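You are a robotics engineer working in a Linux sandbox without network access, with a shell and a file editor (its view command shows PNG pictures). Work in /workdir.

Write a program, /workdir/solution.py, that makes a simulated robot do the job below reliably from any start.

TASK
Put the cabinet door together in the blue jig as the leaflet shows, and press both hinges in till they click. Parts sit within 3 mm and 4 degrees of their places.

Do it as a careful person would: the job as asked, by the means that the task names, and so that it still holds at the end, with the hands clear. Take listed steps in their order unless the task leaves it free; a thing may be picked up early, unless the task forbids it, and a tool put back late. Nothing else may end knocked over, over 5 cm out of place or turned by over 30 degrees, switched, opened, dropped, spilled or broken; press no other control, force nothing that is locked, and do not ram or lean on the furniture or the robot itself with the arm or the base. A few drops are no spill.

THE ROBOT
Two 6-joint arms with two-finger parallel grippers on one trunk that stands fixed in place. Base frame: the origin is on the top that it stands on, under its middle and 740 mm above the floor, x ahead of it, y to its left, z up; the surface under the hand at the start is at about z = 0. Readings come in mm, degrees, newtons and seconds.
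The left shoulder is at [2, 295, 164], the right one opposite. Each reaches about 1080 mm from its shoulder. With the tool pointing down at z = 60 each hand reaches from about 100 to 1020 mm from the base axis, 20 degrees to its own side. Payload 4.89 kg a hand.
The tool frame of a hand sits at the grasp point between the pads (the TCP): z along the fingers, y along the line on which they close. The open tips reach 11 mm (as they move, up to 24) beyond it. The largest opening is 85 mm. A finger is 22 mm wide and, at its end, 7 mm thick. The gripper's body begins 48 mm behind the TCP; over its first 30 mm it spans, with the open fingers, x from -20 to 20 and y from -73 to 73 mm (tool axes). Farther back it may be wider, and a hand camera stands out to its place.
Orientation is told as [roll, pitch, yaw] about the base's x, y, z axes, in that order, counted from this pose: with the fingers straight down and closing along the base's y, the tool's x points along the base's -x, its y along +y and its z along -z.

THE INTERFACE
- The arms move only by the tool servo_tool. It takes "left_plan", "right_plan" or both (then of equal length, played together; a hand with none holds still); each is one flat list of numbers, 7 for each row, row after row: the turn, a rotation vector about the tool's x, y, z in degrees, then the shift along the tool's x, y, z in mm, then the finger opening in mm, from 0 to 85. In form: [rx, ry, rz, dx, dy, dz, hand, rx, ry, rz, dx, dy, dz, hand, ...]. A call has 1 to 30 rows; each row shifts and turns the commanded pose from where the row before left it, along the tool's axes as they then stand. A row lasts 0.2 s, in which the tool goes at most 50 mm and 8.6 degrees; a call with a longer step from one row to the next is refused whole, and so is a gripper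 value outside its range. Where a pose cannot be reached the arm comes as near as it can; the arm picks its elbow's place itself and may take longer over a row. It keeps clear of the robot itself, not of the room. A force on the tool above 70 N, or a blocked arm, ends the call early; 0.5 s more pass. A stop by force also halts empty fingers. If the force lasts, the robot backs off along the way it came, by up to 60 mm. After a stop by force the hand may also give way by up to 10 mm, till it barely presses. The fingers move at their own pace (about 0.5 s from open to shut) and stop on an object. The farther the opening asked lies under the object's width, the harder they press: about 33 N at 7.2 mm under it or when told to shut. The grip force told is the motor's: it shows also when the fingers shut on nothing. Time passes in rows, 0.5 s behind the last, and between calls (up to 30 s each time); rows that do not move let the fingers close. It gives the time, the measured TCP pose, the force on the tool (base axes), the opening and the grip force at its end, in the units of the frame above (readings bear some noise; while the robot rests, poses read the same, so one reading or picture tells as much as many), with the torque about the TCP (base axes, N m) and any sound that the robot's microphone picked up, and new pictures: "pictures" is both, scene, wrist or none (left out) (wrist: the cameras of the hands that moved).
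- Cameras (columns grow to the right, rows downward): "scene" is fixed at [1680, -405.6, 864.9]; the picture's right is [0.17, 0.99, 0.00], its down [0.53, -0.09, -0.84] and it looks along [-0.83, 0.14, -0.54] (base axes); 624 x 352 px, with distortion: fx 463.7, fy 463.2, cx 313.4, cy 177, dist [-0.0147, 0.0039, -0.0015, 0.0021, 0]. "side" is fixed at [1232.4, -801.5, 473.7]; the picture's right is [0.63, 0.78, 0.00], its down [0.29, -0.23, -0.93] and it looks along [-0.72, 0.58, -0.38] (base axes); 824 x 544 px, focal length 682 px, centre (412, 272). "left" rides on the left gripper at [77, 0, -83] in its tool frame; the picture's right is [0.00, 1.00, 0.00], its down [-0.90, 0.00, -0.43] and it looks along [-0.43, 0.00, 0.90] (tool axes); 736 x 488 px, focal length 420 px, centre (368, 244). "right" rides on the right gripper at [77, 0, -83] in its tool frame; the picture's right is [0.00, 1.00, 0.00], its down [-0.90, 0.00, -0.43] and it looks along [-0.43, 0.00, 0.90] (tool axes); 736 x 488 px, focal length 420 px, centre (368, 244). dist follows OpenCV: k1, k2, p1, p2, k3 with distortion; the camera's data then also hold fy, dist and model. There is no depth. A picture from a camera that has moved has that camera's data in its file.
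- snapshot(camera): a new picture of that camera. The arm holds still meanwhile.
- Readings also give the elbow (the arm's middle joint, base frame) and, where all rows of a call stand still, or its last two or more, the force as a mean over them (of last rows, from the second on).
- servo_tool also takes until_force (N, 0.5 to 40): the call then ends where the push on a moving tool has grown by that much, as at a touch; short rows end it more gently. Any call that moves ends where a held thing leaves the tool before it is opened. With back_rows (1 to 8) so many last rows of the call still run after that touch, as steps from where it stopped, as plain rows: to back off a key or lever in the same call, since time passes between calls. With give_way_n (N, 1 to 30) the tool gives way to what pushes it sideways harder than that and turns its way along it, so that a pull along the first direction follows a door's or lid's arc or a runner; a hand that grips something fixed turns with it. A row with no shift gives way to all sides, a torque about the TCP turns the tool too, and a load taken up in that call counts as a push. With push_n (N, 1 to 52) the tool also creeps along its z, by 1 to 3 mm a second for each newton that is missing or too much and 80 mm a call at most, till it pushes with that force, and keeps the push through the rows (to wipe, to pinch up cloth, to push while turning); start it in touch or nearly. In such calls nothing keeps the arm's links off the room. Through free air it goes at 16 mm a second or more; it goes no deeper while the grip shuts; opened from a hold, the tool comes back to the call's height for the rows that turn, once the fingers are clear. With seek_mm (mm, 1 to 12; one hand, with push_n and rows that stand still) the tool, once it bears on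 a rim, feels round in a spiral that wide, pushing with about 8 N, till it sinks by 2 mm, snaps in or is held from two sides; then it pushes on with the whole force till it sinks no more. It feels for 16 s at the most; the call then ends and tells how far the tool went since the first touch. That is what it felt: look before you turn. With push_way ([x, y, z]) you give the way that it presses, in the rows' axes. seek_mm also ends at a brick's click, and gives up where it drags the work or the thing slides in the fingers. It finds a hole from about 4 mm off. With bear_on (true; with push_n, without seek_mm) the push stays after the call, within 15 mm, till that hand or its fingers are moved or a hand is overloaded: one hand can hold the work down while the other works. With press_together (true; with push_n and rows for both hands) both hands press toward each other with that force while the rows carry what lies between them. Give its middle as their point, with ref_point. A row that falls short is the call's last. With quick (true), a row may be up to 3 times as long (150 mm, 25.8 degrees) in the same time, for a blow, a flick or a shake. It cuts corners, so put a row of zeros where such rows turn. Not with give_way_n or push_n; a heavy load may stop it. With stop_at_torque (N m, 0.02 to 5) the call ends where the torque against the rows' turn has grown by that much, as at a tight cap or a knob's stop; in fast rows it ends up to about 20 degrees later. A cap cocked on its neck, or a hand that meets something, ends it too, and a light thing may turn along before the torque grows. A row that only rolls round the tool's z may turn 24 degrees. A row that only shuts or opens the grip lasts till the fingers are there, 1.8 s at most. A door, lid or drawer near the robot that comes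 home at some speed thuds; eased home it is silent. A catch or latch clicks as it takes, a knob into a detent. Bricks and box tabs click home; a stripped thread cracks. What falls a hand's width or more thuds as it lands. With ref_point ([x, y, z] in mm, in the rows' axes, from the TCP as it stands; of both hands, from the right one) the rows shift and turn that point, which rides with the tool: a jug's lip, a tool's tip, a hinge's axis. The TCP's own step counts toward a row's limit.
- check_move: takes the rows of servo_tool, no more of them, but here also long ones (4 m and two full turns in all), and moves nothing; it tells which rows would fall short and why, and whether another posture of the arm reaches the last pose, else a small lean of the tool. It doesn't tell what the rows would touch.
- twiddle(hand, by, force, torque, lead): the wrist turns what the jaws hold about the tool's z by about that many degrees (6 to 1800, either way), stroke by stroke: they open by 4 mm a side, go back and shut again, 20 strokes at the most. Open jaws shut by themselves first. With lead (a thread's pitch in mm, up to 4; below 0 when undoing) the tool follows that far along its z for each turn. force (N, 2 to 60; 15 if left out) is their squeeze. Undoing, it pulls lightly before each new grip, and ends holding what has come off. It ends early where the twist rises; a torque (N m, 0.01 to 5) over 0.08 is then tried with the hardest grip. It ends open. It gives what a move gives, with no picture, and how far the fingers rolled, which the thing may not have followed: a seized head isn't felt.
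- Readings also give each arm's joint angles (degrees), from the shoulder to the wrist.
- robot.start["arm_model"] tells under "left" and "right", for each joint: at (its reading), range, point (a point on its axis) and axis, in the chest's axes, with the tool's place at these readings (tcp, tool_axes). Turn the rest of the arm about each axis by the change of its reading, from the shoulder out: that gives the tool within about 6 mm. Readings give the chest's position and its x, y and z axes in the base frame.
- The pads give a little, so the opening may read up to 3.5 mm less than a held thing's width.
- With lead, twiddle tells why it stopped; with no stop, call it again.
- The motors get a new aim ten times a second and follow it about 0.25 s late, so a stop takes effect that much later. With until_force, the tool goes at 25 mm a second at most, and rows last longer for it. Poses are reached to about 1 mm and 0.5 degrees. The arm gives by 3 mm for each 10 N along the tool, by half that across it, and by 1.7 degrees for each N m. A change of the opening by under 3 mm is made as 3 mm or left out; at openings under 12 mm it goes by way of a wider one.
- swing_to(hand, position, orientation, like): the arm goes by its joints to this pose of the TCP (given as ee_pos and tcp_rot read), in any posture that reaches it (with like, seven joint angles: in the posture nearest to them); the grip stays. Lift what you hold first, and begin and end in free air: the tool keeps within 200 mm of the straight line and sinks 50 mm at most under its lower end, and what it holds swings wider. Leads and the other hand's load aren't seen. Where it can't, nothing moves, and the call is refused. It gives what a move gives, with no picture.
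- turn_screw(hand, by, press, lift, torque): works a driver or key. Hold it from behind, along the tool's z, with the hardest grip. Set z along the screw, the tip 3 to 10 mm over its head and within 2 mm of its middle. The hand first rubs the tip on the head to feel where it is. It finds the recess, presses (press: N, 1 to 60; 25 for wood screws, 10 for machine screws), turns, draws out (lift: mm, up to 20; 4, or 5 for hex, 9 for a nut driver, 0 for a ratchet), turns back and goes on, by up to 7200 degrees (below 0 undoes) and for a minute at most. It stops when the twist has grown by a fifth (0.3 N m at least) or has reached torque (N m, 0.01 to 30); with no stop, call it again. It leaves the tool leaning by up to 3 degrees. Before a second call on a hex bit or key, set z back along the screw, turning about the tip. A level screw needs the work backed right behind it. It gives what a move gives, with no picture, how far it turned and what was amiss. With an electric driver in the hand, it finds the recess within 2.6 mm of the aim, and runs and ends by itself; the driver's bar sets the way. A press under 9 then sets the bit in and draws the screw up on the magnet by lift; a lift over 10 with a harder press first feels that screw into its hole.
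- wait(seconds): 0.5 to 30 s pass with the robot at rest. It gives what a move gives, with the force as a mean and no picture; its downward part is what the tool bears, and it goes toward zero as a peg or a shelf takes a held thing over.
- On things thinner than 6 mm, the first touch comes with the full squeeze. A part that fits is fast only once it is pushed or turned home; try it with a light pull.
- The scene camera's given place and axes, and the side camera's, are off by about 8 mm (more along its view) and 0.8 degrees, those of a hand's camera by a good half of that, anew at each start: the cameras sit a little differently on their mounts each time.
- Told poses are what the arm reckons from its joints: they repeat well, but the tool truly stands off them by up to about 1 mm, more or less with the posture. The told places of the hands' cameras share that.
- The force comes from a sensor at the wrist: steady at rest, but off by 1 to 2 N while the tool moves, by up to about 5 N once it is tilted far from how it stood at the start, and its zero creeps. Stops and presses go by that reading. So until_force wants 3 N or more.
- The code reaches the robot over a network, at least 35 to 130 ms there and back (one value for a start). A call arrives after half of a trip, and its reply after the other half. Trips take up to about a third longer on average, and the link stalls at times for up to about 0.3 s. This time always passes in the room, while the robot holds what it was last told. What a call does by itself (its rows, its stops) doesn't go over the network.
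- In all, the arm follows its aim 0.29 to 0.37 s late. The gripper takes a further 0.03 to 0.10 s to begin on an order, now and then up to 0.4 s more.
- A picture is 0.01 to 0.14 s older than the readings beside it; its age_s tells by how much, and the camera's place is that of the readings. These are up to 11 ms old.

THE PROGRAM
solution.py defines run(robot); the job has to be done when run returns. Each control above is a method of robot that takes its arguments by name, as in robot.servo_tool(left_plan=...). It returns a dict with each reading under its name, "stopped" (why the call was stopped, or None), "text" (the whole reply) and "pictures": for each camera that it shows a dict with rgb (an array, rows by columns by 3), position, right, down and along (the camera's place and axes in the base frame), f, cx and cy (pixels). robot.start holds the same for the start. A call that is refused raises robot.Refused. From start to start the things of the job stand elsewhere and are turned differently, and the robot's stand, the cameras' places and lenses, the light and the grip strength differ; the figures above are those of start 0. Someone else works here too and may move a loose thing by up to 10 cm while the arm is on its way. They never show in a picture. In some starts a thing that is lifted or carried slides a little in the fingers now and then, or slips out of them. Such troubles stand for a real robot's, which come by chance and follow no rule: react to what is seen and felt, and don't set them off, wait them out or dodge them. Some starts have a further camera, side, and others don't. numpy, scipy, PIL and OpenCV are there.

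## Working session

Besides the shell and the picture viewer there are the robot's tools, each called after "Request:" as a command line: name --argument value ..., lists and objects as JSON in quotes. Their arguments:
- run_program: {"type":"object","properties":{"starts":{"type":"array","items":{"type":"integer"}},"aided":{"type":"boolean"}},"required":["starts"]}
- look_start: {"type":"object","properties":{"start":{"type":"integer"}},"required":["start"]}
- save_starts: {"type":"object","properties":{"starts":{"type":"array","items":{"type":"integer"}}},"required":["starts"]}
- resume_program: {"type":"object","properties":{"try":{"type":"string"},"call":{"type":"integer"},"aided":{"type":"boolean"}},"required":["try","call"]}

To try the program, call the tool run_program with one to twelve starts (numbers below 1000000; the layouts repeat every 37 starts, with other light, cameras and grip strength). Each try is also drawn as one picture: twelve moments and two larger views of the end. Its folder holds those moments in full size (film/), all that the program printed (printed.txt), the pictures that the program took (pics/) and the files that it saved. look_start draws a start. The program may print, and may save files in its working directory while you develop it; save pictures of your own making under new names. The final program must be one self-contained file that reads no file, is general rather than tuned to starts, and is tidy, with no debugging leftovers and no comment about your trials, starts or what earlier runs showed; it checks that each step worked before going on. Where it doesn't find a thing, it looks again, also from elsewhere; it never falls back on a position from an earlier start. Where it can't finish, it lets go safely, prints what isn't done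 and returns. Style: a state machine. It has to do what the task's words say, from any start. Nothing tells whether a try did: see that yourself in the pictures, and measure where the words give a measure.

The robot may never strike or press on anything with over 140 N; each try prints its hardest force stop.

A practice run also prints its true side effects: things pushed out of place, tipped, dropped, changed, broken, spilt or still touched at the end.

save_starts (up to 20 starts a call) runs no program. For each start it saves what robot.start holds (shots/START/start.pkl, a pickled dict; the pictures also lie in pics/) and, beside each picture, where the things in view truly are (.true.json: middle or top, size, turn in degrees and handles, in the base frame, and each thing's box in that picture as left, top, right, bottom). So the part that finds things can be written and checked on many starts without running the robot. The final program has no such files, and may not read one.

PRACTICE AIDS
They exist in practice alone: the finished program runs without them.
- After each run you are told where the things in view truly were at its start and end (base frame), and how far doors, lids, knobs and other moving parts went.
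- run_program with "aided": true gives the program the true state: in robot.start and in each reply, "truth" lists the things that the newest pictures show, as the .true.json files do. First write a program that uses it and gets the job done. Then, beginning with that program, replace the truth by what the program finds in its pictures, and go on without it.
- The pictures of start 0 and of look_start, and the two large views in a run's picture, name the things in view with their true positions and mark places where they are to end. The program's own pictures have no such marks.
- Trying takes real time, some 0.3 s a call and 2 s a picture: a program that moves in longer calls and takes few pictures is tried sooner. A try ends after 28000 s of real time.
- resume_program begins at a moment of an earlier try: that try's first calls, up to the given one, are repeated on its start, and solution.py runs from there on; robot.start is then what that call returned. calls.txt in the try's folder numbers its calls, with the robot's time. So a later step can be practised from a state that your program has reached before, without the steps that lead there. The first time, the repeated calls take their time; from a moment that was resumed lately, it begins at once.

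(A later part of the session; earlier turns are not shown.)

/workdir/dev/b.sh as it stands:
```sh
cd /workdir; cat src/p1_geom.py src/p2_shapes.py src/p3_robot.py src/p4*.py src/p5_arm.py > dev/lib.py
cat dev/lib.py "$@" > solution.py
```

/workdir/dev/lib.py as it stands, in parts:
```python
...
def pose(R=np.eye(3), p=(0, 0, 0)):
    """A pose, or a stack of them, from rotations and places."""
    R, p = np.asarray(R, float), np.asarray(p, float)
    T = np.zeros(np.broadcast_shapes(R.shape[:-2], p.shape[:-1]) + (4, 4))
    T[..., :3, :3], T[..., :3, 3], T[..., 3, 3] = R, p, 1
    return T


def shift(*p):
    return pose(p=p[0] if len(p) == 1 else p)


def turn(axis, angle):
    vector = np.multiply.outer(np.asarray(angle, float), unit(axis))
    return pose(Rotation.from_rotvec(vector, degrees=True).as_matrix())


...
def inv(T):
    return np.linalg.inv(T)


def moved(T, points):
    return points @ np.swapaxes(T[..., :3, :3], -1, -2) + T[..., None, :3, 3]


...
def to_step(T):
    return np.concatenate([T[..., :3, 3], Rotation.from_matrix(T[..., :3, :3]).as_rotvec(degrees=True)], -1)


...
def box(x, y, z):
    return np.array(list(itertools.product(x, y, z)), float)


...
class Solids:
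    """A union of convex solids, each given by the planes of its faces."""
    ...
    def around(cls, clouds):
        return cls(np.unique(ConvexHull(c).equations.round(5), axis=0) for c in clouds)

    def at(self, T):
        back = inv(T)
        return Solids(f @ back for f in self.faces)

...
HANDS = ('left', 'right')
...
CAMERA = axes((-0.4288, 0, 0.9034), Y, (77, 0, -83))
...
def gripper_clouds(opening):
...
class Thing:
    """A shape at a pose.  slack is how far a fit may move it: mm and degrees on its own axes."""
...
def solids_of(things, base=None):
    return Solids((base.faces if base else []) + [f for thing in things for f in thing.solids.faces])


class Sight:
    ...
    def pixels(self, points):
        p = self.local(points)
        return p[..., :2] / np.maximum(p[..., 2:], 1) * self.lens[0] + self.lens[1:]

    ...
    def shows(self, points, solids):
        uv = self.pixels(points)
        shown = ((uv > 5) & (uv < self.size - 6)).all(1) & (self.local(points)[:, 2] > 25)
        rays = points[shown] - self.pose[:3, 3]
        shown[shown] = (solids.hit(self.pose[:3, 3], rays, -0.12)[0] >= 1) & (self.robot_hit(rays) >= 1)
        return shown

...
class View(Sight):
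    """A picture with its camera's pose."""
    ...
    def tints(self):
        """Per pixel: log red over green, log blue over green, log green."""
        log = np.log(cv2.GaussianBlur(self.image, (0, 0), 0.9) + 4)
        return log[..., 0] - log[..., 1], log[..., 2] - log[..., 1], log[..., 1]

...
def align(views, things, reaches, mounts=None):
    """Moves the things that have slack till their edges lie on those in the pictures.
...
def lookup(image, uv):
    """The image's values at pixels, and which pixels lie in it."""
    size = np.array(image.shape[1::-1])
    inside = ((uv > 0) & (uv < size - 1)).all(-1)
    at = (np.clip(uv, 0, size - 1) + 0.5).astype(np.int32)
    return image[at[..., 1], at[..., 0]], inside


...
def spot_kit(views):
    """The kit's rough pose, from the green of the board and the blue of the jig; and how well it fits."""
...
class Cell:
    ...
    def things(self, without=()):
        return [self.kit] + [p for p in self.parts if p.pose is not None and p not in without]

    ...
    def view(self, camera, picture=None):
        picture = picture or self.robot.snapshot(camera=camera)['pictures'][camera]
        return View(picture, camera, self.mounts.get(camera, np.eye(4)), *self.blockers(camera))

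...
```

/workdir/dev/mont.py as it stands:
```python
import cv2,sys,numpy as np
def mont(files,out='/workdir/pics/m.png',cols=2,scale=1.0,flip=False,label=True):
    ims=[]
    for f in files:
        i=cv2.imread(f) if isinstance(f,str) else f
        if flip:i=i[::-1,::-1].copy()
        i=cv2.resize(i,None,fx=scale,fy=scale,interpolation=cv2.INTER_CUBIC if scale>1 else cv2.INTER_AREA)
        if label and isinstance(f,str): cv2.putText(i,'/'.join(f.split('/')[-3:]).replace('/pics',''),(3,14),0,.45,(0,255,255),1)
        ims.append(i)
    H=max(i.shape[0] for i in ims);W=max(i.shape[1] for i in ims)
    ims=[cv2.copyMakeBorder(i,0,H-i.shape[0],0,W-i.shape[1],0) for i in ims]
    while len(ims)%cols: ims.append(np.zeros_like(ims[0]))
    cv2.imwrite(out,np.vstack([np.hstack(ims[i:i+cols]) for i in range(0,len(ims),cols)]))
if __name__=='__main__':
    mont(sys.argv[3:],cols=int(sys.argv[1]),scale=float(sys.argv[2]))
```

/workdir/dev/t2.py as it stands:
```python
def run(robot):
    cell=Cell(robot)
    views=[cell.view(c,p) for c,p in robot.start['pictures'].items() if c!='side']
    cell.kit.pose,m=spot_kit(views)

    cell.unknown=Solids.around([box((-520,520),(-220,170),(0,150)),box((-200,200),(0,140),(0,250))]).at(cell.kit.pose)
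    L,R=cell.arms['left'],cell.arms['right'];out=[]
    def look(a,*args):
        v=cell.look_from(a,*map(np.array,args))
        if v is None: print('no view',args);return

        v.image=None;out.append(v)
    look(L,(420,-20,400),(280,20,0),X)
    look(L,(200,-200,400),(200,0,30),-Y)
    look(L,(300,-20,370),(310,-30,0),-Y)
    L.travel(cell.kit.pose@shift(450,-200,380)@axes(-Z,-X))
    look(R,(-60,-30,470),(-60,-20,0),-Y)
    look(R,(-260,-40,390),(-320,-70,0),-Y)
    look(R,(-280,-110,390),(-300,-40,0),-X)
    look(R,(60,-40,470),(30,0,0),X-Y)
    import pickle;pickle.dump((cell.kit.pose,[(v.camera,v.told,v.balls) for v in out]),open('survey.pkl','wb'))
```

View /workdir/pics/m.png

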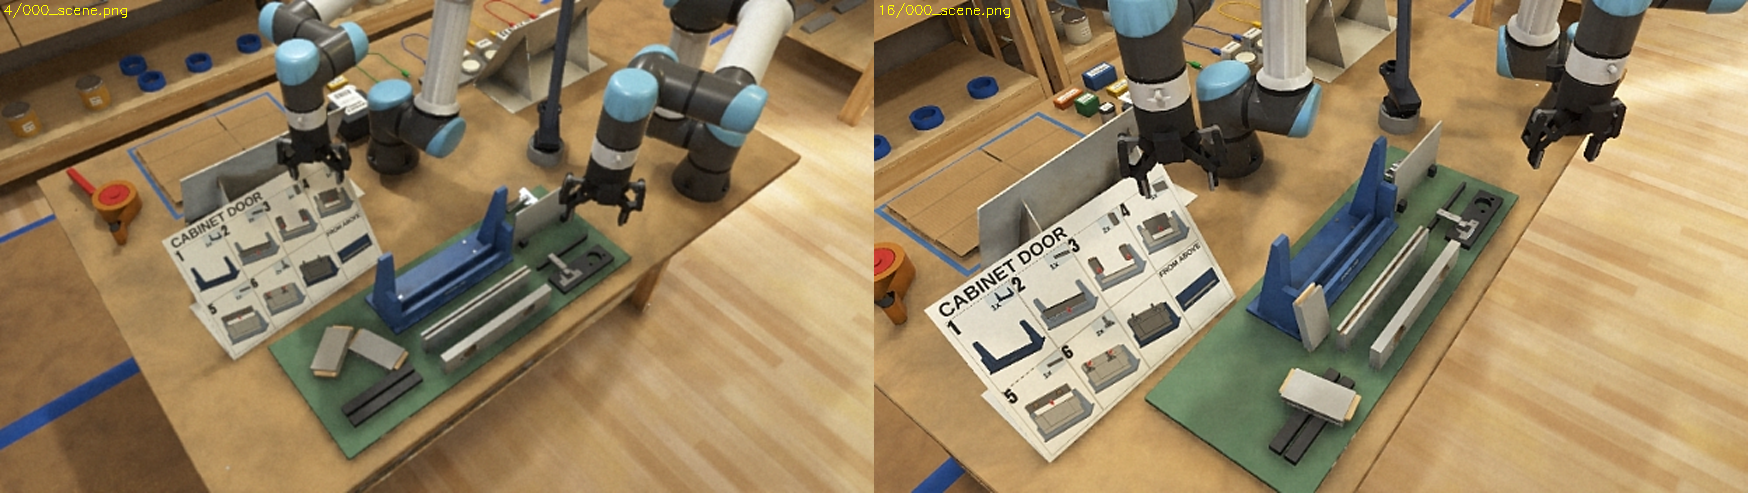

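```bash
cd /workdir && cat > dev/data.py <<'E'
import sys,glob,json,pickle,time,os;sys.path.insert(0,'/workdir');sys.path.insert(0,'/workdir/dev')
import numpy as np,cv2
np.set_printoptions(precision=2,suppress=True,linewidth=170)
import lib as S
from lib import *
from lay import things
from mont import mont
STARTS=[0,1,2,4,5,8,13,16,19,23,25,26]
def pic(f):
    j=json.load(open(f[:-4]+'.json'));j['rgb']=cv2.imread(f)[...,::-1];return j
def survey(s):
    d=sorted(glob.glob(f'/workdir/runs/00[78]_start{s}'))[0]
    kit,rec=pickle.load(open(d+'/survey.pkl','rb'))
    fs=[f for f in sorted(glob.glob(d+'/pics/*.png')) if '/000_' not in f]
    fingers=Solids.around(gripper_clouds(85)).at(inv(CAMERA))
    return kit,[View(pic(f),c,np.eye(4),fingers,b) for f,(c,t,b) in zip(fs,rec)]
def truth(s):
    os.chdir('/workdir');T=things(s)
    b=[t for t in T if t['name']=='door panel'][0]
    K=shift(b['centre'][0],b['centre'][1],0)@turn(Z,135)@shift(-295,-40,0)
    return K,T
def draw(view,things,scale=1,col=None,solids=None):
    im=cv2.resize(view.image[...,::-1].clip(0,255).astype(np.uint8),None,fx=scale,fy=scale,interpolation=cv2.INTER_CUBIC)
    solids=solids or solids_of(things)
    for i,t in enumerate(things):
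        P=moved(t.pose,t.shape.edges);P=P[view.shows(P,solids)]
        c=(255,255,0) if t.kind=='kit' else [(0,0,255),(255,0,255),(0,255,255),(0,140,255)][i%4]
        for u in view.pixels(P): cv2.circle(im,tuple(((u+.5)*scale-.5).round().astype(int)),0 if scale<2 else 1,c,-1)
    return im
E
cat > dev/c1.py <<'E'
from data import *
for s in STARTS:
    K0,V=survey(s);K,T=truth(s);t0=time.time()
    kit=Thing('kit',K0,np.array([30,30,1,.1,.1,3.]))
    e0=to_step(inv(K)@K0)
    kit.pose,m=spot_kit(V);e1=to_step(inv(K)@kit.pose)
    mounts={h:np.eye(4) for h in HANDS}
    align(V,[kit],[12,12,8,8,5,5],mounts);e2=to_step(inv(K)@kit.pose)
    parts=[Thing('bored stile',kit.pose@shift(0,-124.3,40.5),np.array([5,5,.5,.5,.5,2])),Thing('panel',kit.pose@shift(295,40,73.5),np.array([5,.5,.5,.5,.5,.5]))]
    align(V,[kit]+parts,[4,4,3,3,2,2],mounts)
    print(s,e0[[0,1,5]],e1[[0,1,5]],e2[[0,1,5]],to_step(inv(K)@kit.pose),'%.2f %.2f %.2f'%(kit.support,parts[0].support,parts[1].support),'%.1fs'%(time.time()-t0))
    print('    ',[to_step(m) for m in mounts.values()],[to_step(inv(kit.pose)@p.pose)[:3] for p in parts],np.abs([v.wobble for v in V]).max(0))
    if s==1: mont([draw(v,[kit]+parts) for v in V[:6]],cols=3,scale=.85)
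E
cd dev && python3 c1.py
```

```text
0 [ -1.17 -16.07  -0.04] [ 9.14 -1.89  1.41] [2.89 1.51 0.41] [ 2.15  1.83 -0.62  0.01 -0.07  0.33] 0.85 0.86 0.77 2.7s
     [array([ 0.52,  0.37, -3.75,  0.19, -0.82, -0.29]), array([-1.71,  0.58,  0.08,  0.27, -0.4 , -0.18])] [array([  -0.14, -124.47,   40.95]), array([294.9 ,  39.92,  74.04])] [0.42 0.69 0.18 0.09 0.05 0.03]
1 [-1.77 -7.72 -0.91] [-0.89 -3.19  0.63] [ 0.74 -0.03  0.05] [ 0.7   0.11 -0.5  -0.1  -0.04  0.02] 0.88 0.93 0.89 2.5s
     [array([-0.83, -1.73,  0.53, -0.21, -0.2 , -0.28]), array([ 3.85,  2.19, -2.52,  0.1 , -0.05, -0.16])] [array([  -0.08, -124.62,   40.72]), array([295.17,  40.04,  73.98])] [0.2  0.19 0.27 0.03 0.02 0.03]
2 [  5.33 -17.71   0.  ] [-4.09 -0.03 -0.31] [-0.66 -1.1  -0.03] [-0.57 -1.01 -0.07 -0.11  0.05 -0.  ] 0.86 0.92 0.85 2.4s
     [array([ 5.12,  2.18, -0.74, -0.6 , -0.2 , -0.23]), array([-2.01,  4.37,  1.79,  0.44, -0.23,  0.07])] [array([   0.05, -124.59,   40.67]), array([295.13,  39.98,  74.09])] [0.43 0.43 0.22 0.04 0.05 0.02]
4 [-9.7  12.05  1.2 ] [-6.05 -5.95  0.82] [-1.58 -3.37  0.31] [-1.1  -2.93 -0.96 -0.1  -0.05  0.22] 0.84 0.87 0.94 2.8s
     [array([-2.55,  0.85,  0.32,  0.01,  0.23, -0.05]), array([ 3.62,  2.82, -2.6 ,  0.02,  0.08, -0.39])] [array([   0.18, -124.56,   40.99]), array([295.08,  40.16,  74.02])] [0.59 0.62 0.36 0.08 0.06 0.02]
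5 [-8.71  9.39 -0.17] [-9.5  -1.43  0.28] [-1.23 -1.19 -0.12] [-1.15 -1.24 -0.37 -0.16  0.05 -0.12] 0.87 0.94 0.94 2.6s
     [array([ 0.55,  2.73, -1.81,  0.1 ,  0.11,  0.59]), array([ 0.86,  3.88, -4.01,  0.03,  0.39,  0.21])] [array([  -0.02, -124.62,   40.6 ]), array([295.04,  40.04,  73.99])] [0.13 0.11 0.23 0.02 0.02 0.01]
8 [-7.49 -2.43  0.67] [-1.3   3.55  0.16] [ 1.08  0.7  -0.03] [ 0.93  0.71 -1.27  0.04 -0.02 -0.02] 0.88 0.91 0.96 2.9s
     [array([-2.23,  4.14, -9.55, -0.21,  0.23,  0.17]), array([ -1.08,   4.69, -16.09,  -0.12,  -0.11,  -0.16])] [array([  -0.06, -124.64,   41.1 ]), array([295.24,  40.02,  74.26])] [0.16 0.33 0.21 0.04 0.02 0.02]
13 [ 5.09 -9.62  0.02] [-2.23 -6.68  0.22] [-0.62 -1.89  0.  ] [-0.63 -1.72 -0.32 -0.14  0.04  0.  ] 0.84 0.93 0.93 2.6s
     [array([-4.21, -1.96, -0.35,  0.28,  0.16,  0.09]), array([ 1.89,  1.05, -3.13, -0.08, -0.48,  0.01])] [array([  -0.09, -124.55,   40.9 ]), array([295.03,  40.03,  74.01])] [0.52 0.37 0.13 0.04 0.06 0.01]
16 [ 7.75 -5.07  0.83] [-2.25 -0.08  0.87] [-1.25 -0.37  0.35] [-0.83  0.32  1.65  0.05  0.    0.21] 0.80 0.84 0.93 2.6s
     [array([ 3.04, -0.42, -2.44, -0.02, -0.05,  0.35]), array([-1.15,  2.47,  5.37, -0.2 , -0.51,  0.04])] [array([   0.11, -124.64,   40.59]), array([295.14,  40.03,  73.79])] [0.36 0.7  0.21 0.08 0.04 0.03]
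19 [11.05 -2.28 -0.32] [ 7.9  -1.4   0.77] [ 1.19 -1.25 -0.06] [ 0.44 -1.25 -0.68 -0.14  0.03 -0.07] 0.86 0.91 0.91 2.6s
     [array([-2.35, -2.  ,  1.19,  0.  ,  0.09, -0.15]), array([-4.29,  2.25, -4.76, -0.04, -0.18,  0.45])] [array([  -0.29, -124.61,   41.08]), array([292.84,  40.19,  73.95])] [0.24 0.35 0.37 0.05 0.03 0.02]
23 [-2.87  5.9   1.09] [ 3.13  0.4  -0.04] [ 0.02 -0.94 -0.09] [-0.06 -0.98 -0.43 -0.1  -0.04 -0.1 ] 0.86 0.93 0.96 2.5s
     [array([ 0.26, -1.75,  1.  , -0.15, -0.08, -0.29]), array([ 0.12,  2.55, -8.05, -0.23,  0.06,  0.02])] [array([   0.07, -124.62,   40.86]), array([295.27,  40.17,  73.87])] [0.26 0.24 0.24 0.03 0.02 0.01]
25 [-6.68  1.12  0.57] [ 3.91 -1.62  0.37] [2.21 0.96 0.26] [ 1.54  1.09 -0.73 -0.02 -0.08  0.23] 0.69 0.69 0.46 2.6s
     [array([ 0.23, -3.12,  3.85, -0.85, -0.65,  0.38]), array([ 1.47, -1.54,  1.69, -0.34,  0.28, -0.02])] [array([  -0.42, -124.53,   41.09]), array([295.45,  39.82,  73.65])] [0.31 0.52 0.47 0.06 0.05 0.03]
26 [47.62  7.99  0.41] [-2.95 -7.95  0.55] [-1.91 -3.7   0.58] [-1.33 -3.52  1.46 -0.16 -0.17  0.54] 0.77 0.80 0.93 2.5s
     [array([-1.65, -4.38,  8.04, -0.16,  0.36, -0.66]), array([ 0.35, -2.71,  6.76, -0.4 , -0.15, -0.45])] [array([   0.29, -124.7 ,   40.3 ]), array([295.31,  40.01,  73.8 ])] [0.41 1.1  0.23 0.1  0.05 0.02]
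```

```bash
cd /workdir && sed -i 's/^MOUNT_SLACK = .*/MOUNT_SLACK = np.array([4.0, 4.0, 8.0] + [0.5] * 3)/' src/p4_vision.py && sh dev/b.sh dev/t2.py && cat > dev/c1.py <<'E'
from data import *
import sys
for s in STARTS:
    K0,V=survey(s);K,T=truth(s);t0=time.time()
    kit=Thing('kit',K0,np.array([30,30,2,.1,.1,3.]))
    kit.pose,m=spot_kit(V);e1=to_step(inv(K)@kit.pose)
    mounts={h:np.eye(4) for h in HANDS}
    align(V,[kit],[16,16,16,12,12,12,8,8,8,8,6,6,6,6,5,5,5,5],mounts);e2=to_step(inv(K)@kit.pose)
    parts=[Thing('bored stile',kit.pose@shift(0,-124.6,40.7),np.array([5,5,.5,.5,.5,2])),Thing('panel',kit.pose@shift(295,40,74),np.array([5,.5,.5,.5,.5,.5]))]
    align(V,[kit]+parts,[4,4,4,4,3,3,3,3,2,2],mounts)
    print(s,e1[[0,1,5]],e2[[0,1,5]],to_step(inv(K)@kit.pose),'%.2f %.2f %.2f'%(kit.support,parts[0].support,parts[1].support),'%.1fs'%(time.time()-t0))
    print('    ',[to_step(m) for m in mounts.values()],np.abs([v.wobble for v in V]).max(0))
    if s==25: mont([draw(v,[kit]+parts) for v in V[:6]],cols=3,scale=.85)
E
cd dev && python3 c1.py
```

```text
0 [ 9.14 -1.89  1.41] [1.56 2.02 0.22] [ 0.54  1.58 -0.39 -0.03 -0.06  0.12] 0.88 0.89 0.83 4.5s
     [array([-1.56,  1.69, -4.88,  0.13, -0.72, -0.08]), array([-3.14, -0.27, -0.15,  0.23, -0.41,  0.03])] [0.35 0.21 0.36 0.02 0.04 0.02]
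1 [-0.89 -3.19  0.63] [0.81 0.08 0.04] [ 0.76  0.14 -0.24 -0.11 -0.04  0.03] 0.88 0.93 0.89 3.5s
     [array([-0.74, -1.89,  0.29, -0.22, -0.2 , -0.29]), array([ 3.88,  2.17, -2.8 ,  0.09, -0.05, -0.17])] [0.18 0.18 0.29 0.03 0.02 0.03]
2 [-4.09 -0.03 -0.31] [-0.54 -1.04  0.  ] [-0.5  -0.99  0.44 -0.1   0.04  0.02] 0.86 0.91 0.86 3.5s
     [array([ 5.24,  1.99, -1.22, -0.6 , -0.2 , -0.25]), array([-2.  ,  4.38,  1.31,  0.44, -0.22,  0.05])] [0.38 0.41 0.23 0.04 0.05 0.02]
4 [-6.05 -5.95  0.82] [ 0.16 -1.29  0.  ] [ 0.1  -1.36  0.53 -0.11 -0.08  0.  ] 0.88 0.91 0.95 3.6s
     [array([-2.02,  0.1 , -1.16, -0.03,  0.31,  0.14]), array([ 5.22,  0.96, -4.18, -0.04,  0.11, -0.2 ])] [0.26 0.22 0.3  0.03 0.02 0.01]
5 [-9.5  -1.43  0.28] [-1.06 -1.27 -0.11] [-1.06 -1.28  0.38 -0.16  0.04 -0.11] 0.87 0.94 0.94 3.5s
     [array([ 0.63,  2.54, -2.51,  0.09,  0.1 ,  0.58]), array([ 0.86,  3.9 , -4.77,  0.03,  0.39,  0.2 ])] [0.16 0.13 0.28 0.02 0.02 0.01]
8 [-1.3   3.55  0.16] [1.24 0.57 0.02] [ 1.05  0.67 -0.08  0.02 -0.    0.  ] 0.87 0.91 0.96 4.4s
     [array([ -1.94,   3.82, -10.81,  -0.22,   0.21,   0.16]), array([ -0.96,   4.64, -17.45,  -0.14,  -0.13,  -0.18])] [0.18 0.17 0.21 0.02 0.02 0.02]
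13 [-2.23 -6.68  0.22] [-0.63 -1.75  0.02] [-0.53 -1.67  0.26 -0.14  0.03  0.03] 0.84 0.93 0.93 3.5s
     [array([-4.06, -2.16, -0.9 ,  0.29,  0.16,  0.06]), array([ 1.89,  1.05, -3.72, -0.08, -0.47, -0.01])] [0.48 0.35 0.1  0.04 0.06 0.01]
16 [-2.25 -0.08  0.87] [-1.01  0.45  0.01] [-1.03  0.55  1.35  0.03  0.06  0.  ] 0.83 0.92 0.91 3.6s
     [array([ 2.34, -0.07, -2.11, -0.05, -0.02,  0.56]), array([-1.43,  2.64,  5.94, -0.23, -0.56,  0.27])] [0.19 0.16 0.15 0.01 0.02 0.01]
19 [ 7.9  -1.4   0.77] [-0.6  -1.15 -0.04] [-0.51 -1.1  -1.21 -0.13  0.1  -0.03] 0.91 0.93 0.94 3.5s
     [array([-2.18, -1.75,  1.73,  0.03,  0.21, -0.15]), array([-4.4 ,  2.29, -4.35, -0.04, -0.22,  0.41])] [0.6  0.86 0.46 0.12 0.08 0.03]
23 [ 3.13  0.4  -0.04] [ 0.03 -0.97 -0.08] [-0.   -1.01  0.28 -0.09 -0.04 -0.09] 0.86 0.93 0.95 3.4s
     [array([ 0.34, -1.84,  0.35, -0.13, -0.08, -0.3 ]), array([ 0.14,  2.62, -8.81, -0.22,  0.06,  0.01])] [0.26 0.23 0.23 0.03 0.02 0.01]
25 [ 3.91 -1.62  0.37] [ 0.33 -0.38 -0.07] [ 0.29 -0.3   1.19 -0.02  0.   -0.09] 0.89 0.91 0.88 3.3s
     [array([-6.09,  5.89,  5.78, -0.28,  0.09, -0.17]), array([ 0.46, -0.76, -0.32, -0.32,  0.22,  0.28])] [0.18 0.15 0.19 0.03 0.02 0.04]
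26 [-2.95 -7.95  0.55] [-0.28 -1.03  0.02] [-0.26 -1.11  0.74 -0.09 -0.01  0.02] 0.88 0.93 0.96 3.4s
     [array([-1.97, -3.71,  9.38, -0.19,  0.45, -0.15]), array([ 2.5 , -2.77,  7.92, -0.33, -0.26,  0.06])] [0.16 0.13 0.08 0.02 0.02 0.01]
```

View /workdir/pics/m.png

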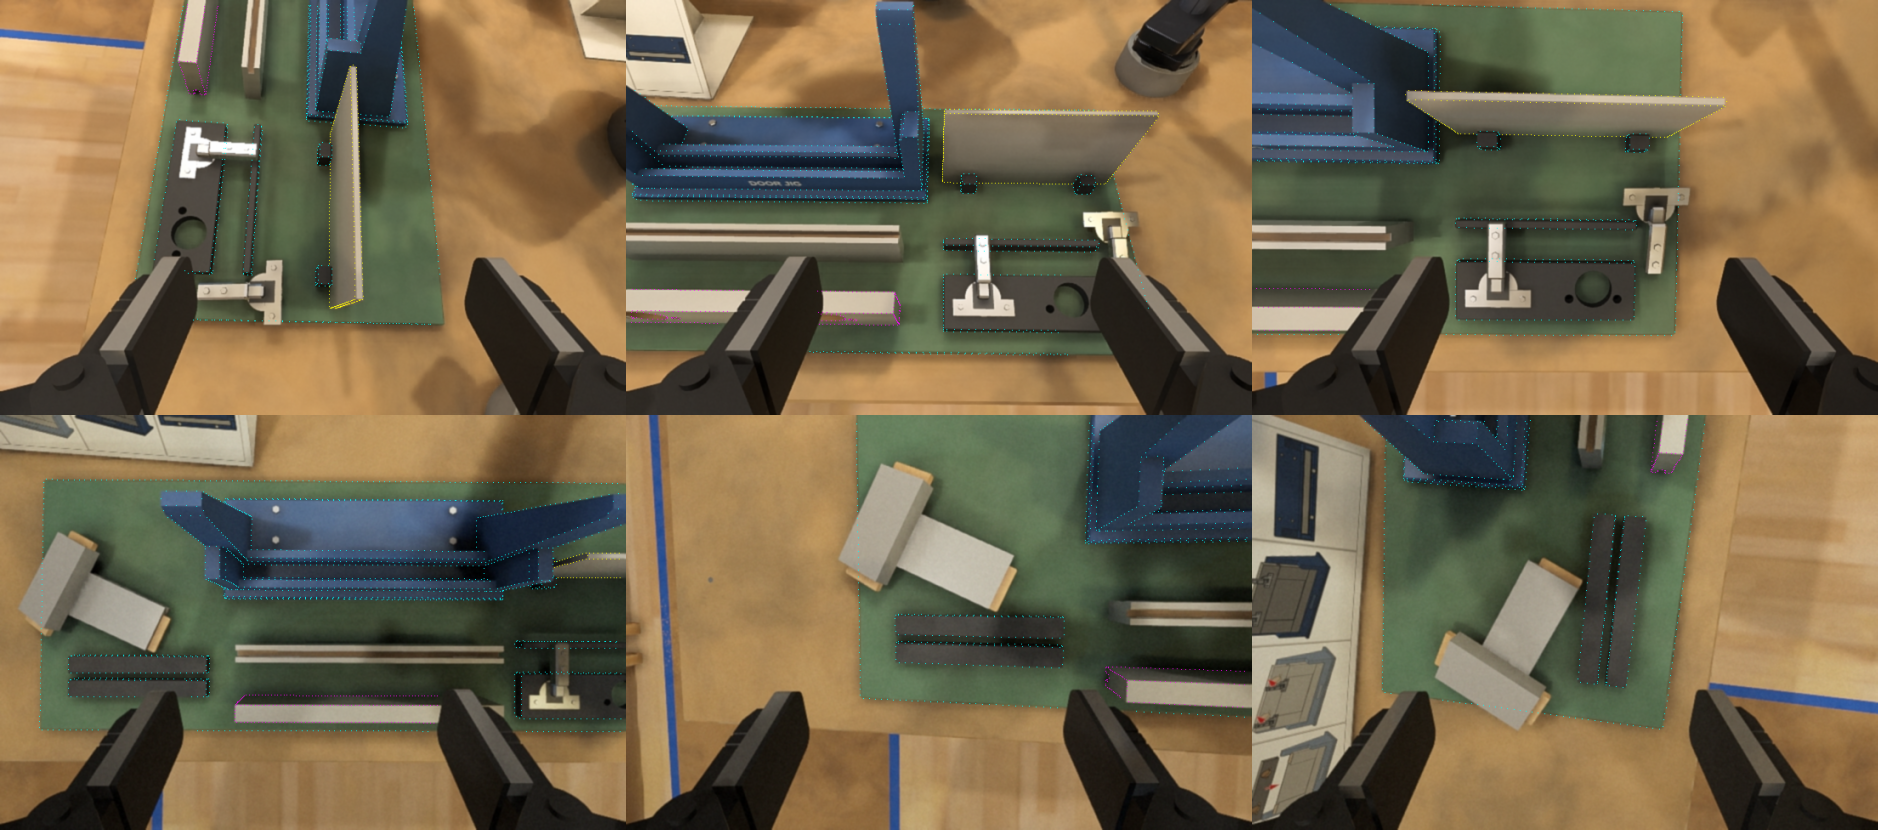

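```bash
cd /workdir/dev && cat > c2.py <<'E'
from data import *
out={}
for s in STARTS:
    K0,V=survey(s);K,T=truth(s)
    kit=Thing('kit',K0,np.array([30,30,2,.1,.1,3.]))
    kit.pose,m=spot_kit(V)
    mounts={h:np.eye(4) for h in HANDS}
    align(V,[kit],[16,16,16,12,12,12,8,8,8,8,6,6,6,6,5,5,5,5],mounts)
    parts=[Thing('bored stile',kit.pose@shift(0,-124.6,40.7),np.array([5,5,.5,.5,.5,2])),Thing('panel',kit.pose@shift(295,40,74),np.array([5,.5,.5,.5,.5,.5]))]
    align(V,[kit]+parts,[4,4,4,4,3,3,3,3,2,2],mounts)
    out[s]=(kit.pose,[p.pose for p in parts],mounts,[(v.pose,v.wobble) for v in V])
pickle.dump(out,open('/workdir/dev/cal.pkl','wb'))
E
python3 c2.py; cat >> data.py <<'E'
def calibrated(s):
    K0,V=survey(s);K,P,mounts,vp=pickle.load(open('/workdir/dev/cal.pkl','rb'))[s]
    for v,(p,w) in zip(V,vp):
        v.pose,v.wobble=p,w;v.fingers=Solids.around(gripper_clouds(85)).at(inv(CAMERA@mounts[v.camera]))
    return V,Thing('kit',K),[Thing('bored stile',P[0]),Thing('panel',P[1])],mounts
E
cat > c3.py <<'E'
from data import *
ims=[]
for s in STARTS:
    V,kit,parts,mounts=calibrated(s)
    sol=solids_of([kit]+parts)
    def stat(v,P):
        P=moved(kit.pose,P);P=P[v.shows(P,sol)]
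        if len(P)<3: return '        -        '
        t=np.stack(v.tints(),-1);return '%5.2f %5.2f %4.1f |'%tuple(np.median(lookup(t,v.pixels(P))[0],0))
    for i in (1,2,3,6):
        v=V[i]
        print(s,i,'board',stat(v,box(np.linspace(-390,390,30),(-150,-20,150),(12,))),'top',stat(v,box(np.linspace(-140,140,30),(-124.6,),(69.3,))),'panel',stat(v,box(np.linspace(210,380,10),(37,43),(60,90,120))),'holder',stat(v,box(np.linspace(200,360,20),(-136,-88),(26,))),'table',stat(v,box(np.linspace(-390,390,30),(-180,185),(0,))))
E
python3 c3.py
```

```text
0 1 board -0.22 -0.26  4.6 | top -0.00 -0.07  5.2 | panel -0.01 -0.14  4.4 | holder -0.02 -0.06  4.2 | table  0.18 -0.39  4.8 |
0 2 board -0.25 -0.26  4.6 | top -0.01 -0.06  5.2 | panel -0.02 -0.15  4.5 | holder -0.03 -0.04  4.1 | table  0.17 -0.38  4.8 |
0 3 board -0.18 -0.29  4.7 | top  0.05 -0.11  5.3 | panel  0.02 -0.16  4.6 | holder  0.03 -0.08  3.8 | table  0.22 -0.41  5.0 |
0 6 board -0.19 -0.28  4.8 | top  0.04 -0.10  5.3 | panel         -         holder  0.03 -0.09  3.9 | table  0.22 -0.41  5.0 |
1 1 board -0.15 -0.29  4.7 | top  0.04 -0.08  5.2 | panel  0.06 -0.13  4.6 | holder  0.05 -0.08  4.3 | table  0.23 -0.41  4.9 |
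1 2 board -0.17 -0.29  4.6 | top  0.04 -0.07  5.3 | panel  0.04 -0.14  4.7 | holder  0.05 -0.07  4.2 | table  0.23 -0.41  4.9 |
1 3 board -0.15 -0.29  4.8 | top  0.03 -0.10  5.4 | panel  0.05 -0.15  4.7 | holder  0.03 -0.07  4.0 | table  0.22 -0.41  5.0 |
1 6 board -0.17 -0.29  4.8 | top  0.03 -0.10  5.4 | panel         -         holder  0.03 -0.09  4.1 | table  0.22 -0.41  5.1 |
2 1 board -0.17 -0.31  4.7 | top  0.01 -0.09  5.3 | panel  0.03 -0.17  4.7 | holder  0.02 -0.11  4.4 | table  0.20 -0.42  4.9 |
2 2 board -0.19 -0.30  4.6 | top  0.01 -0.08  5.3 | panel  0.01 -0.17  4.8 | holder  0.01 -0.08  4.2 | table  0.20 -0.43  5.0 |
2 3 board -0.17 -0.28  4.8 | top  0.03 -0.07  5.3 | panel  0.04 -0.16  4.8 | holder  0.04 -0.07  4.0 | table  0.22 -0.40  5.1 |
2 6 board -0.17 -0.28  4.9 | top  0.03 -0.07  5.4 | panel         -         holder  0.05 -0.08  4.1 | table  0.21 -0.40  5.1 |
4 1 board -0.11 -0.37  4.5 | top  0.10 -0.16  5.2 | panel  0.11 -0.23  4.5 | holder  0.11 -0.15  4.2 | table  0.30 -0.50  4.7 |
4 2 board -0.11 -0.35  4.5 | top         -         panel  0.09 -0.22  4.6 | holder  0.10 -0.14  4.1 | table  0.30 -0.50  4.9 |
4 3 board -0.19 -0.32  4.7 | top  0.05 -0.13  5.2 | panel  0.03 -0.15  4.5 | holder  0.03 -0.11  4.0 | table  0.23 -0.44  4.9 |
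4 6 board -0.18 -0.30  4.8 | top  0.05 -0.14  5.3 | panel         -         holder  0.05 -0.13  4.4 | table  0.23 -0.44  5.0 |
5 1 board -0.20 -0.29  4.8 | top  0.01 -0.09  5.4 | panel  0.02 -0.15  4.7 | holder  0.00 -0.08  4.4 | table  0.20 -0.42  5.0 |
5 2 board -0.21 -0.29  4.8 | top         -         panel -0.01 -0.17  4.9 | holder  0.00 -0.07  4.4 | table  0.20 -0.41  5.1 |
5 3 board -0.22 -0.28  4.8 | top -0.01 -0.09  5.3 | panel  0.00 -0.14  4.6 | holder -0.02 -0.07  4.0 | table  0.18 -0.41  5.0 |
5 6 board -0.23 -0.27  4.7 | top -0.00 -0.10  5.2 | panel         -         holder -0.00 -0.08  4.1 | table  0.18 -0.40  5.0 |
8 1 board -0.18 -0.26  4.8 | top         -         panel  0.04 -0.11  4.8 | holder  0.03 -0.05  4.5 | table  0.20 -0.33  5.1 |
8 2 board -0.19 -0.25  4.8 | top         -         panel  0.02 -0.11  4.8 | holder  0.03 -0.04  4.3 | table  0.03 -0.07  5.3 |
8 3 board -0.18 -0.23  4.8 | top         -         panel  0.03 -0.09  4.8 | holder  0.03 -0.05  4.1 | table  0.19 -0.35  5.1 |
8 6 board -0.18 -0.23  5.0 | top         -         panel         -         holder         -         table  0.19 -0.35  5.2 |
13 1 board -0.13 -0.31  4.8 | top  0.05 -0.08  5.3 | panel  0.08 -0.16  4.7 | holder  0.08 -0.10  4.4 | table  0.25 -0.41  4.9 |
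13 2 board -0.14 -0.30  4.8 | top  0.05 -0.07  5.4 | panel  0.06 -0.16  4.9 | holder  0.07 -0.08  4.3 | table  0.21 -0.41  5.1 |
13 3 board -0.15 -0.25  4.9 | top  0.03 -0.07  5.4 | panel  0.05 -0.13  4.9 | holder  0.05 -0.08  4.0 | table  0.22 -0.38  5.1 |
13 6 board -0.15 -0.27  5.0 | top  0.03 -0.06  5.4 | panel         -         holder  0.06 -0.09  4.2 | table  0.18 -0.38  5.2 |
16 1 board -0.17 -0.33  4.7 | top  0.02 -0.11  5.3 | panel  0.03 -0.17  4.8 | holder  0.03 -0.11  4.4 | table  0.21 -0.44  5.0 |
16 2 board -0.18 -0.32  4.8 | top  0.02 -0.11  5.4 | panel  0.02 -0.18  4.9 | holder  0.03 -0.09  4.3 | table  0.20 -0.44  5.1 |
16 3 board -0.15 -0.31  4.7 | top  0.05 -0.14  5.3 | panel  0.04 -0.16  4.8 | holder  0.06 -0.13  4.1 | table  0.24 -0.44  5.0 |
16 6 board -0.16 -0.32  4.8 | top  0.05 -0.14  5.3 | panel         -         holder  0.07 -0.15  4.2 | table  0.23 -0.44  5.1 |
19 1 board -0.15 -0.32  4.9 | top         -         panel  0.07 -0.19  4.9 | holder  0.05 -0.11  4.5 | table  0.22 -0.43  5.0 |
19 2 board -0.16 -0.32  4.8 | top         -         panel  0.04 -0.19  4.9 | holder  0.05 -0.11  4.5 | table  0.18 -0.41  5.2 |
19 3 board -0.14 -0.30  4.8 | top         -         panel  0.07 -0.19  4.7 | holder  0.07 -0.14  4.0 | table  0.21 -0.43  5.0 |
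19 6 board -0.15 -0.31  4.9 | top         -         panel         -         holder  0.07 -0.15  4.3 | table  0.18 -0.42  5.1 |
23 1 board -0.15 -0.29  4.9 | top  0.03 -0.06  5.5 | panel  0.06 -0.15  4.9 | holder  0.05 -0.08  4.6 | table  0.22 -0.38  5.1 |
23 2 board -0.16 -0.28  4.8 | top  0.03 -0.07  5.4 | panel  0.03 -0.14  4.8 | holder  0.05 -0.06  4.3 | table  0.22 -0.38  5.1 |
23 3 board -0.14 -0.26  4.9 | top  0.05 -0.08  5.4 | panel  0.07 -0.13  4.7 | holder  0.07 -0.08  4.2 | table  0.22 -0.38  5.1 |
23 6 board -0.14 -0.26  4.9 | top  0.05 -0.09  5.4 | panel         -         holder  0.07 -0.10  4.4 | table  0.22 -0.38  5.1 |
25 1 board -0.12 -0.32  4.7 | top  0.07 -0.12  5.3 | panel  0.09 -0.17  4.7 | holder  0.07 -0.11  4.3 | table  0.26 -0.45  4.9 |
25 2 board -0.15 -0.32  4.7 | top         -         panel  0.06 -0.17  4.7 | holder  0.07 -0.09  4.2 | table  0.26 -0.45  5.0 |
25 3 board -0.17 -0.30  4.7 | top  0.04 -0.12  5.2 | panel  0.05 -0.17  4.6 | holder  0.04 -0.10  3.9 | table  0.23 -0.44  4.8 |
25 6 board -0.18 -0.29  4.7 | top  0.04 -0.12  5.2 | panel         -         holder  0.05 -0.12  4.0 | table  0.23 -0.43  4.9 |
26 1 board -0.15 -0.30  4.6 | top  0.07 -0.12  5.3 | panel  0.06 -0.18  4.5 | holder  0.05 -0.10  4.3 | table  0.25 -0.44  4.9 |
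26 2 board -0.16 -0.30  4.5 | top  0.07 -0.12  5.2 | panel  0.03 -0.18  4.5 | holder  0.05 -0.08  4.1 | table  0.25 -0.44  4.9 |
26 3 board -0.23 -0.26  4.7 | top  0.01 -0.08  5.2 | panel  0.01 -0.13  4.4 | holder -0.01 -0.05  3.9 | table  0.19 -0.38  4.9 |
26 6 board -0.22 -0.25  4.8 | top  0.01 -0.07  5.2 | panel -0.03 -0.15  4.5 | holder -0.02 -0.04  4.2 | table  0.18 -0.38  4.9 |
```

```bash
cd /workdir/dev && cat > c4.py <<'E'
from data import *
ims=[]
for s in [0,4,8,13,16,26]:
    V,kit,parts,mounts=calibrated(s)
    row=[]
    for i in (2,4):
        v=V[i];r,b,l=v.tints();g=(r<-.05)&(b<-.12)&(l>3.8);r=r-np.median(r[g]);b=b-np.median(b[g]);l=l-np.median(l[g])
        d=np.hypot(r-.2,b-.17)
        m=np.clip((0.14-d)/0.05,-1,1)
        im=v.image[...,::-1].clip(0,255).astype(np.uint8)
        mm=np.stack([(m+1)*127]*3,-1);mm[...,0]*=np.clip((l+.5)*3,0,1)
        ims+=[im[:420,100:],mm.astype(np.uint8)[:420,100:]]
mont(ims,cols=4,scale=.7)
E
python3 c4.py
```

```text
(no output)
```

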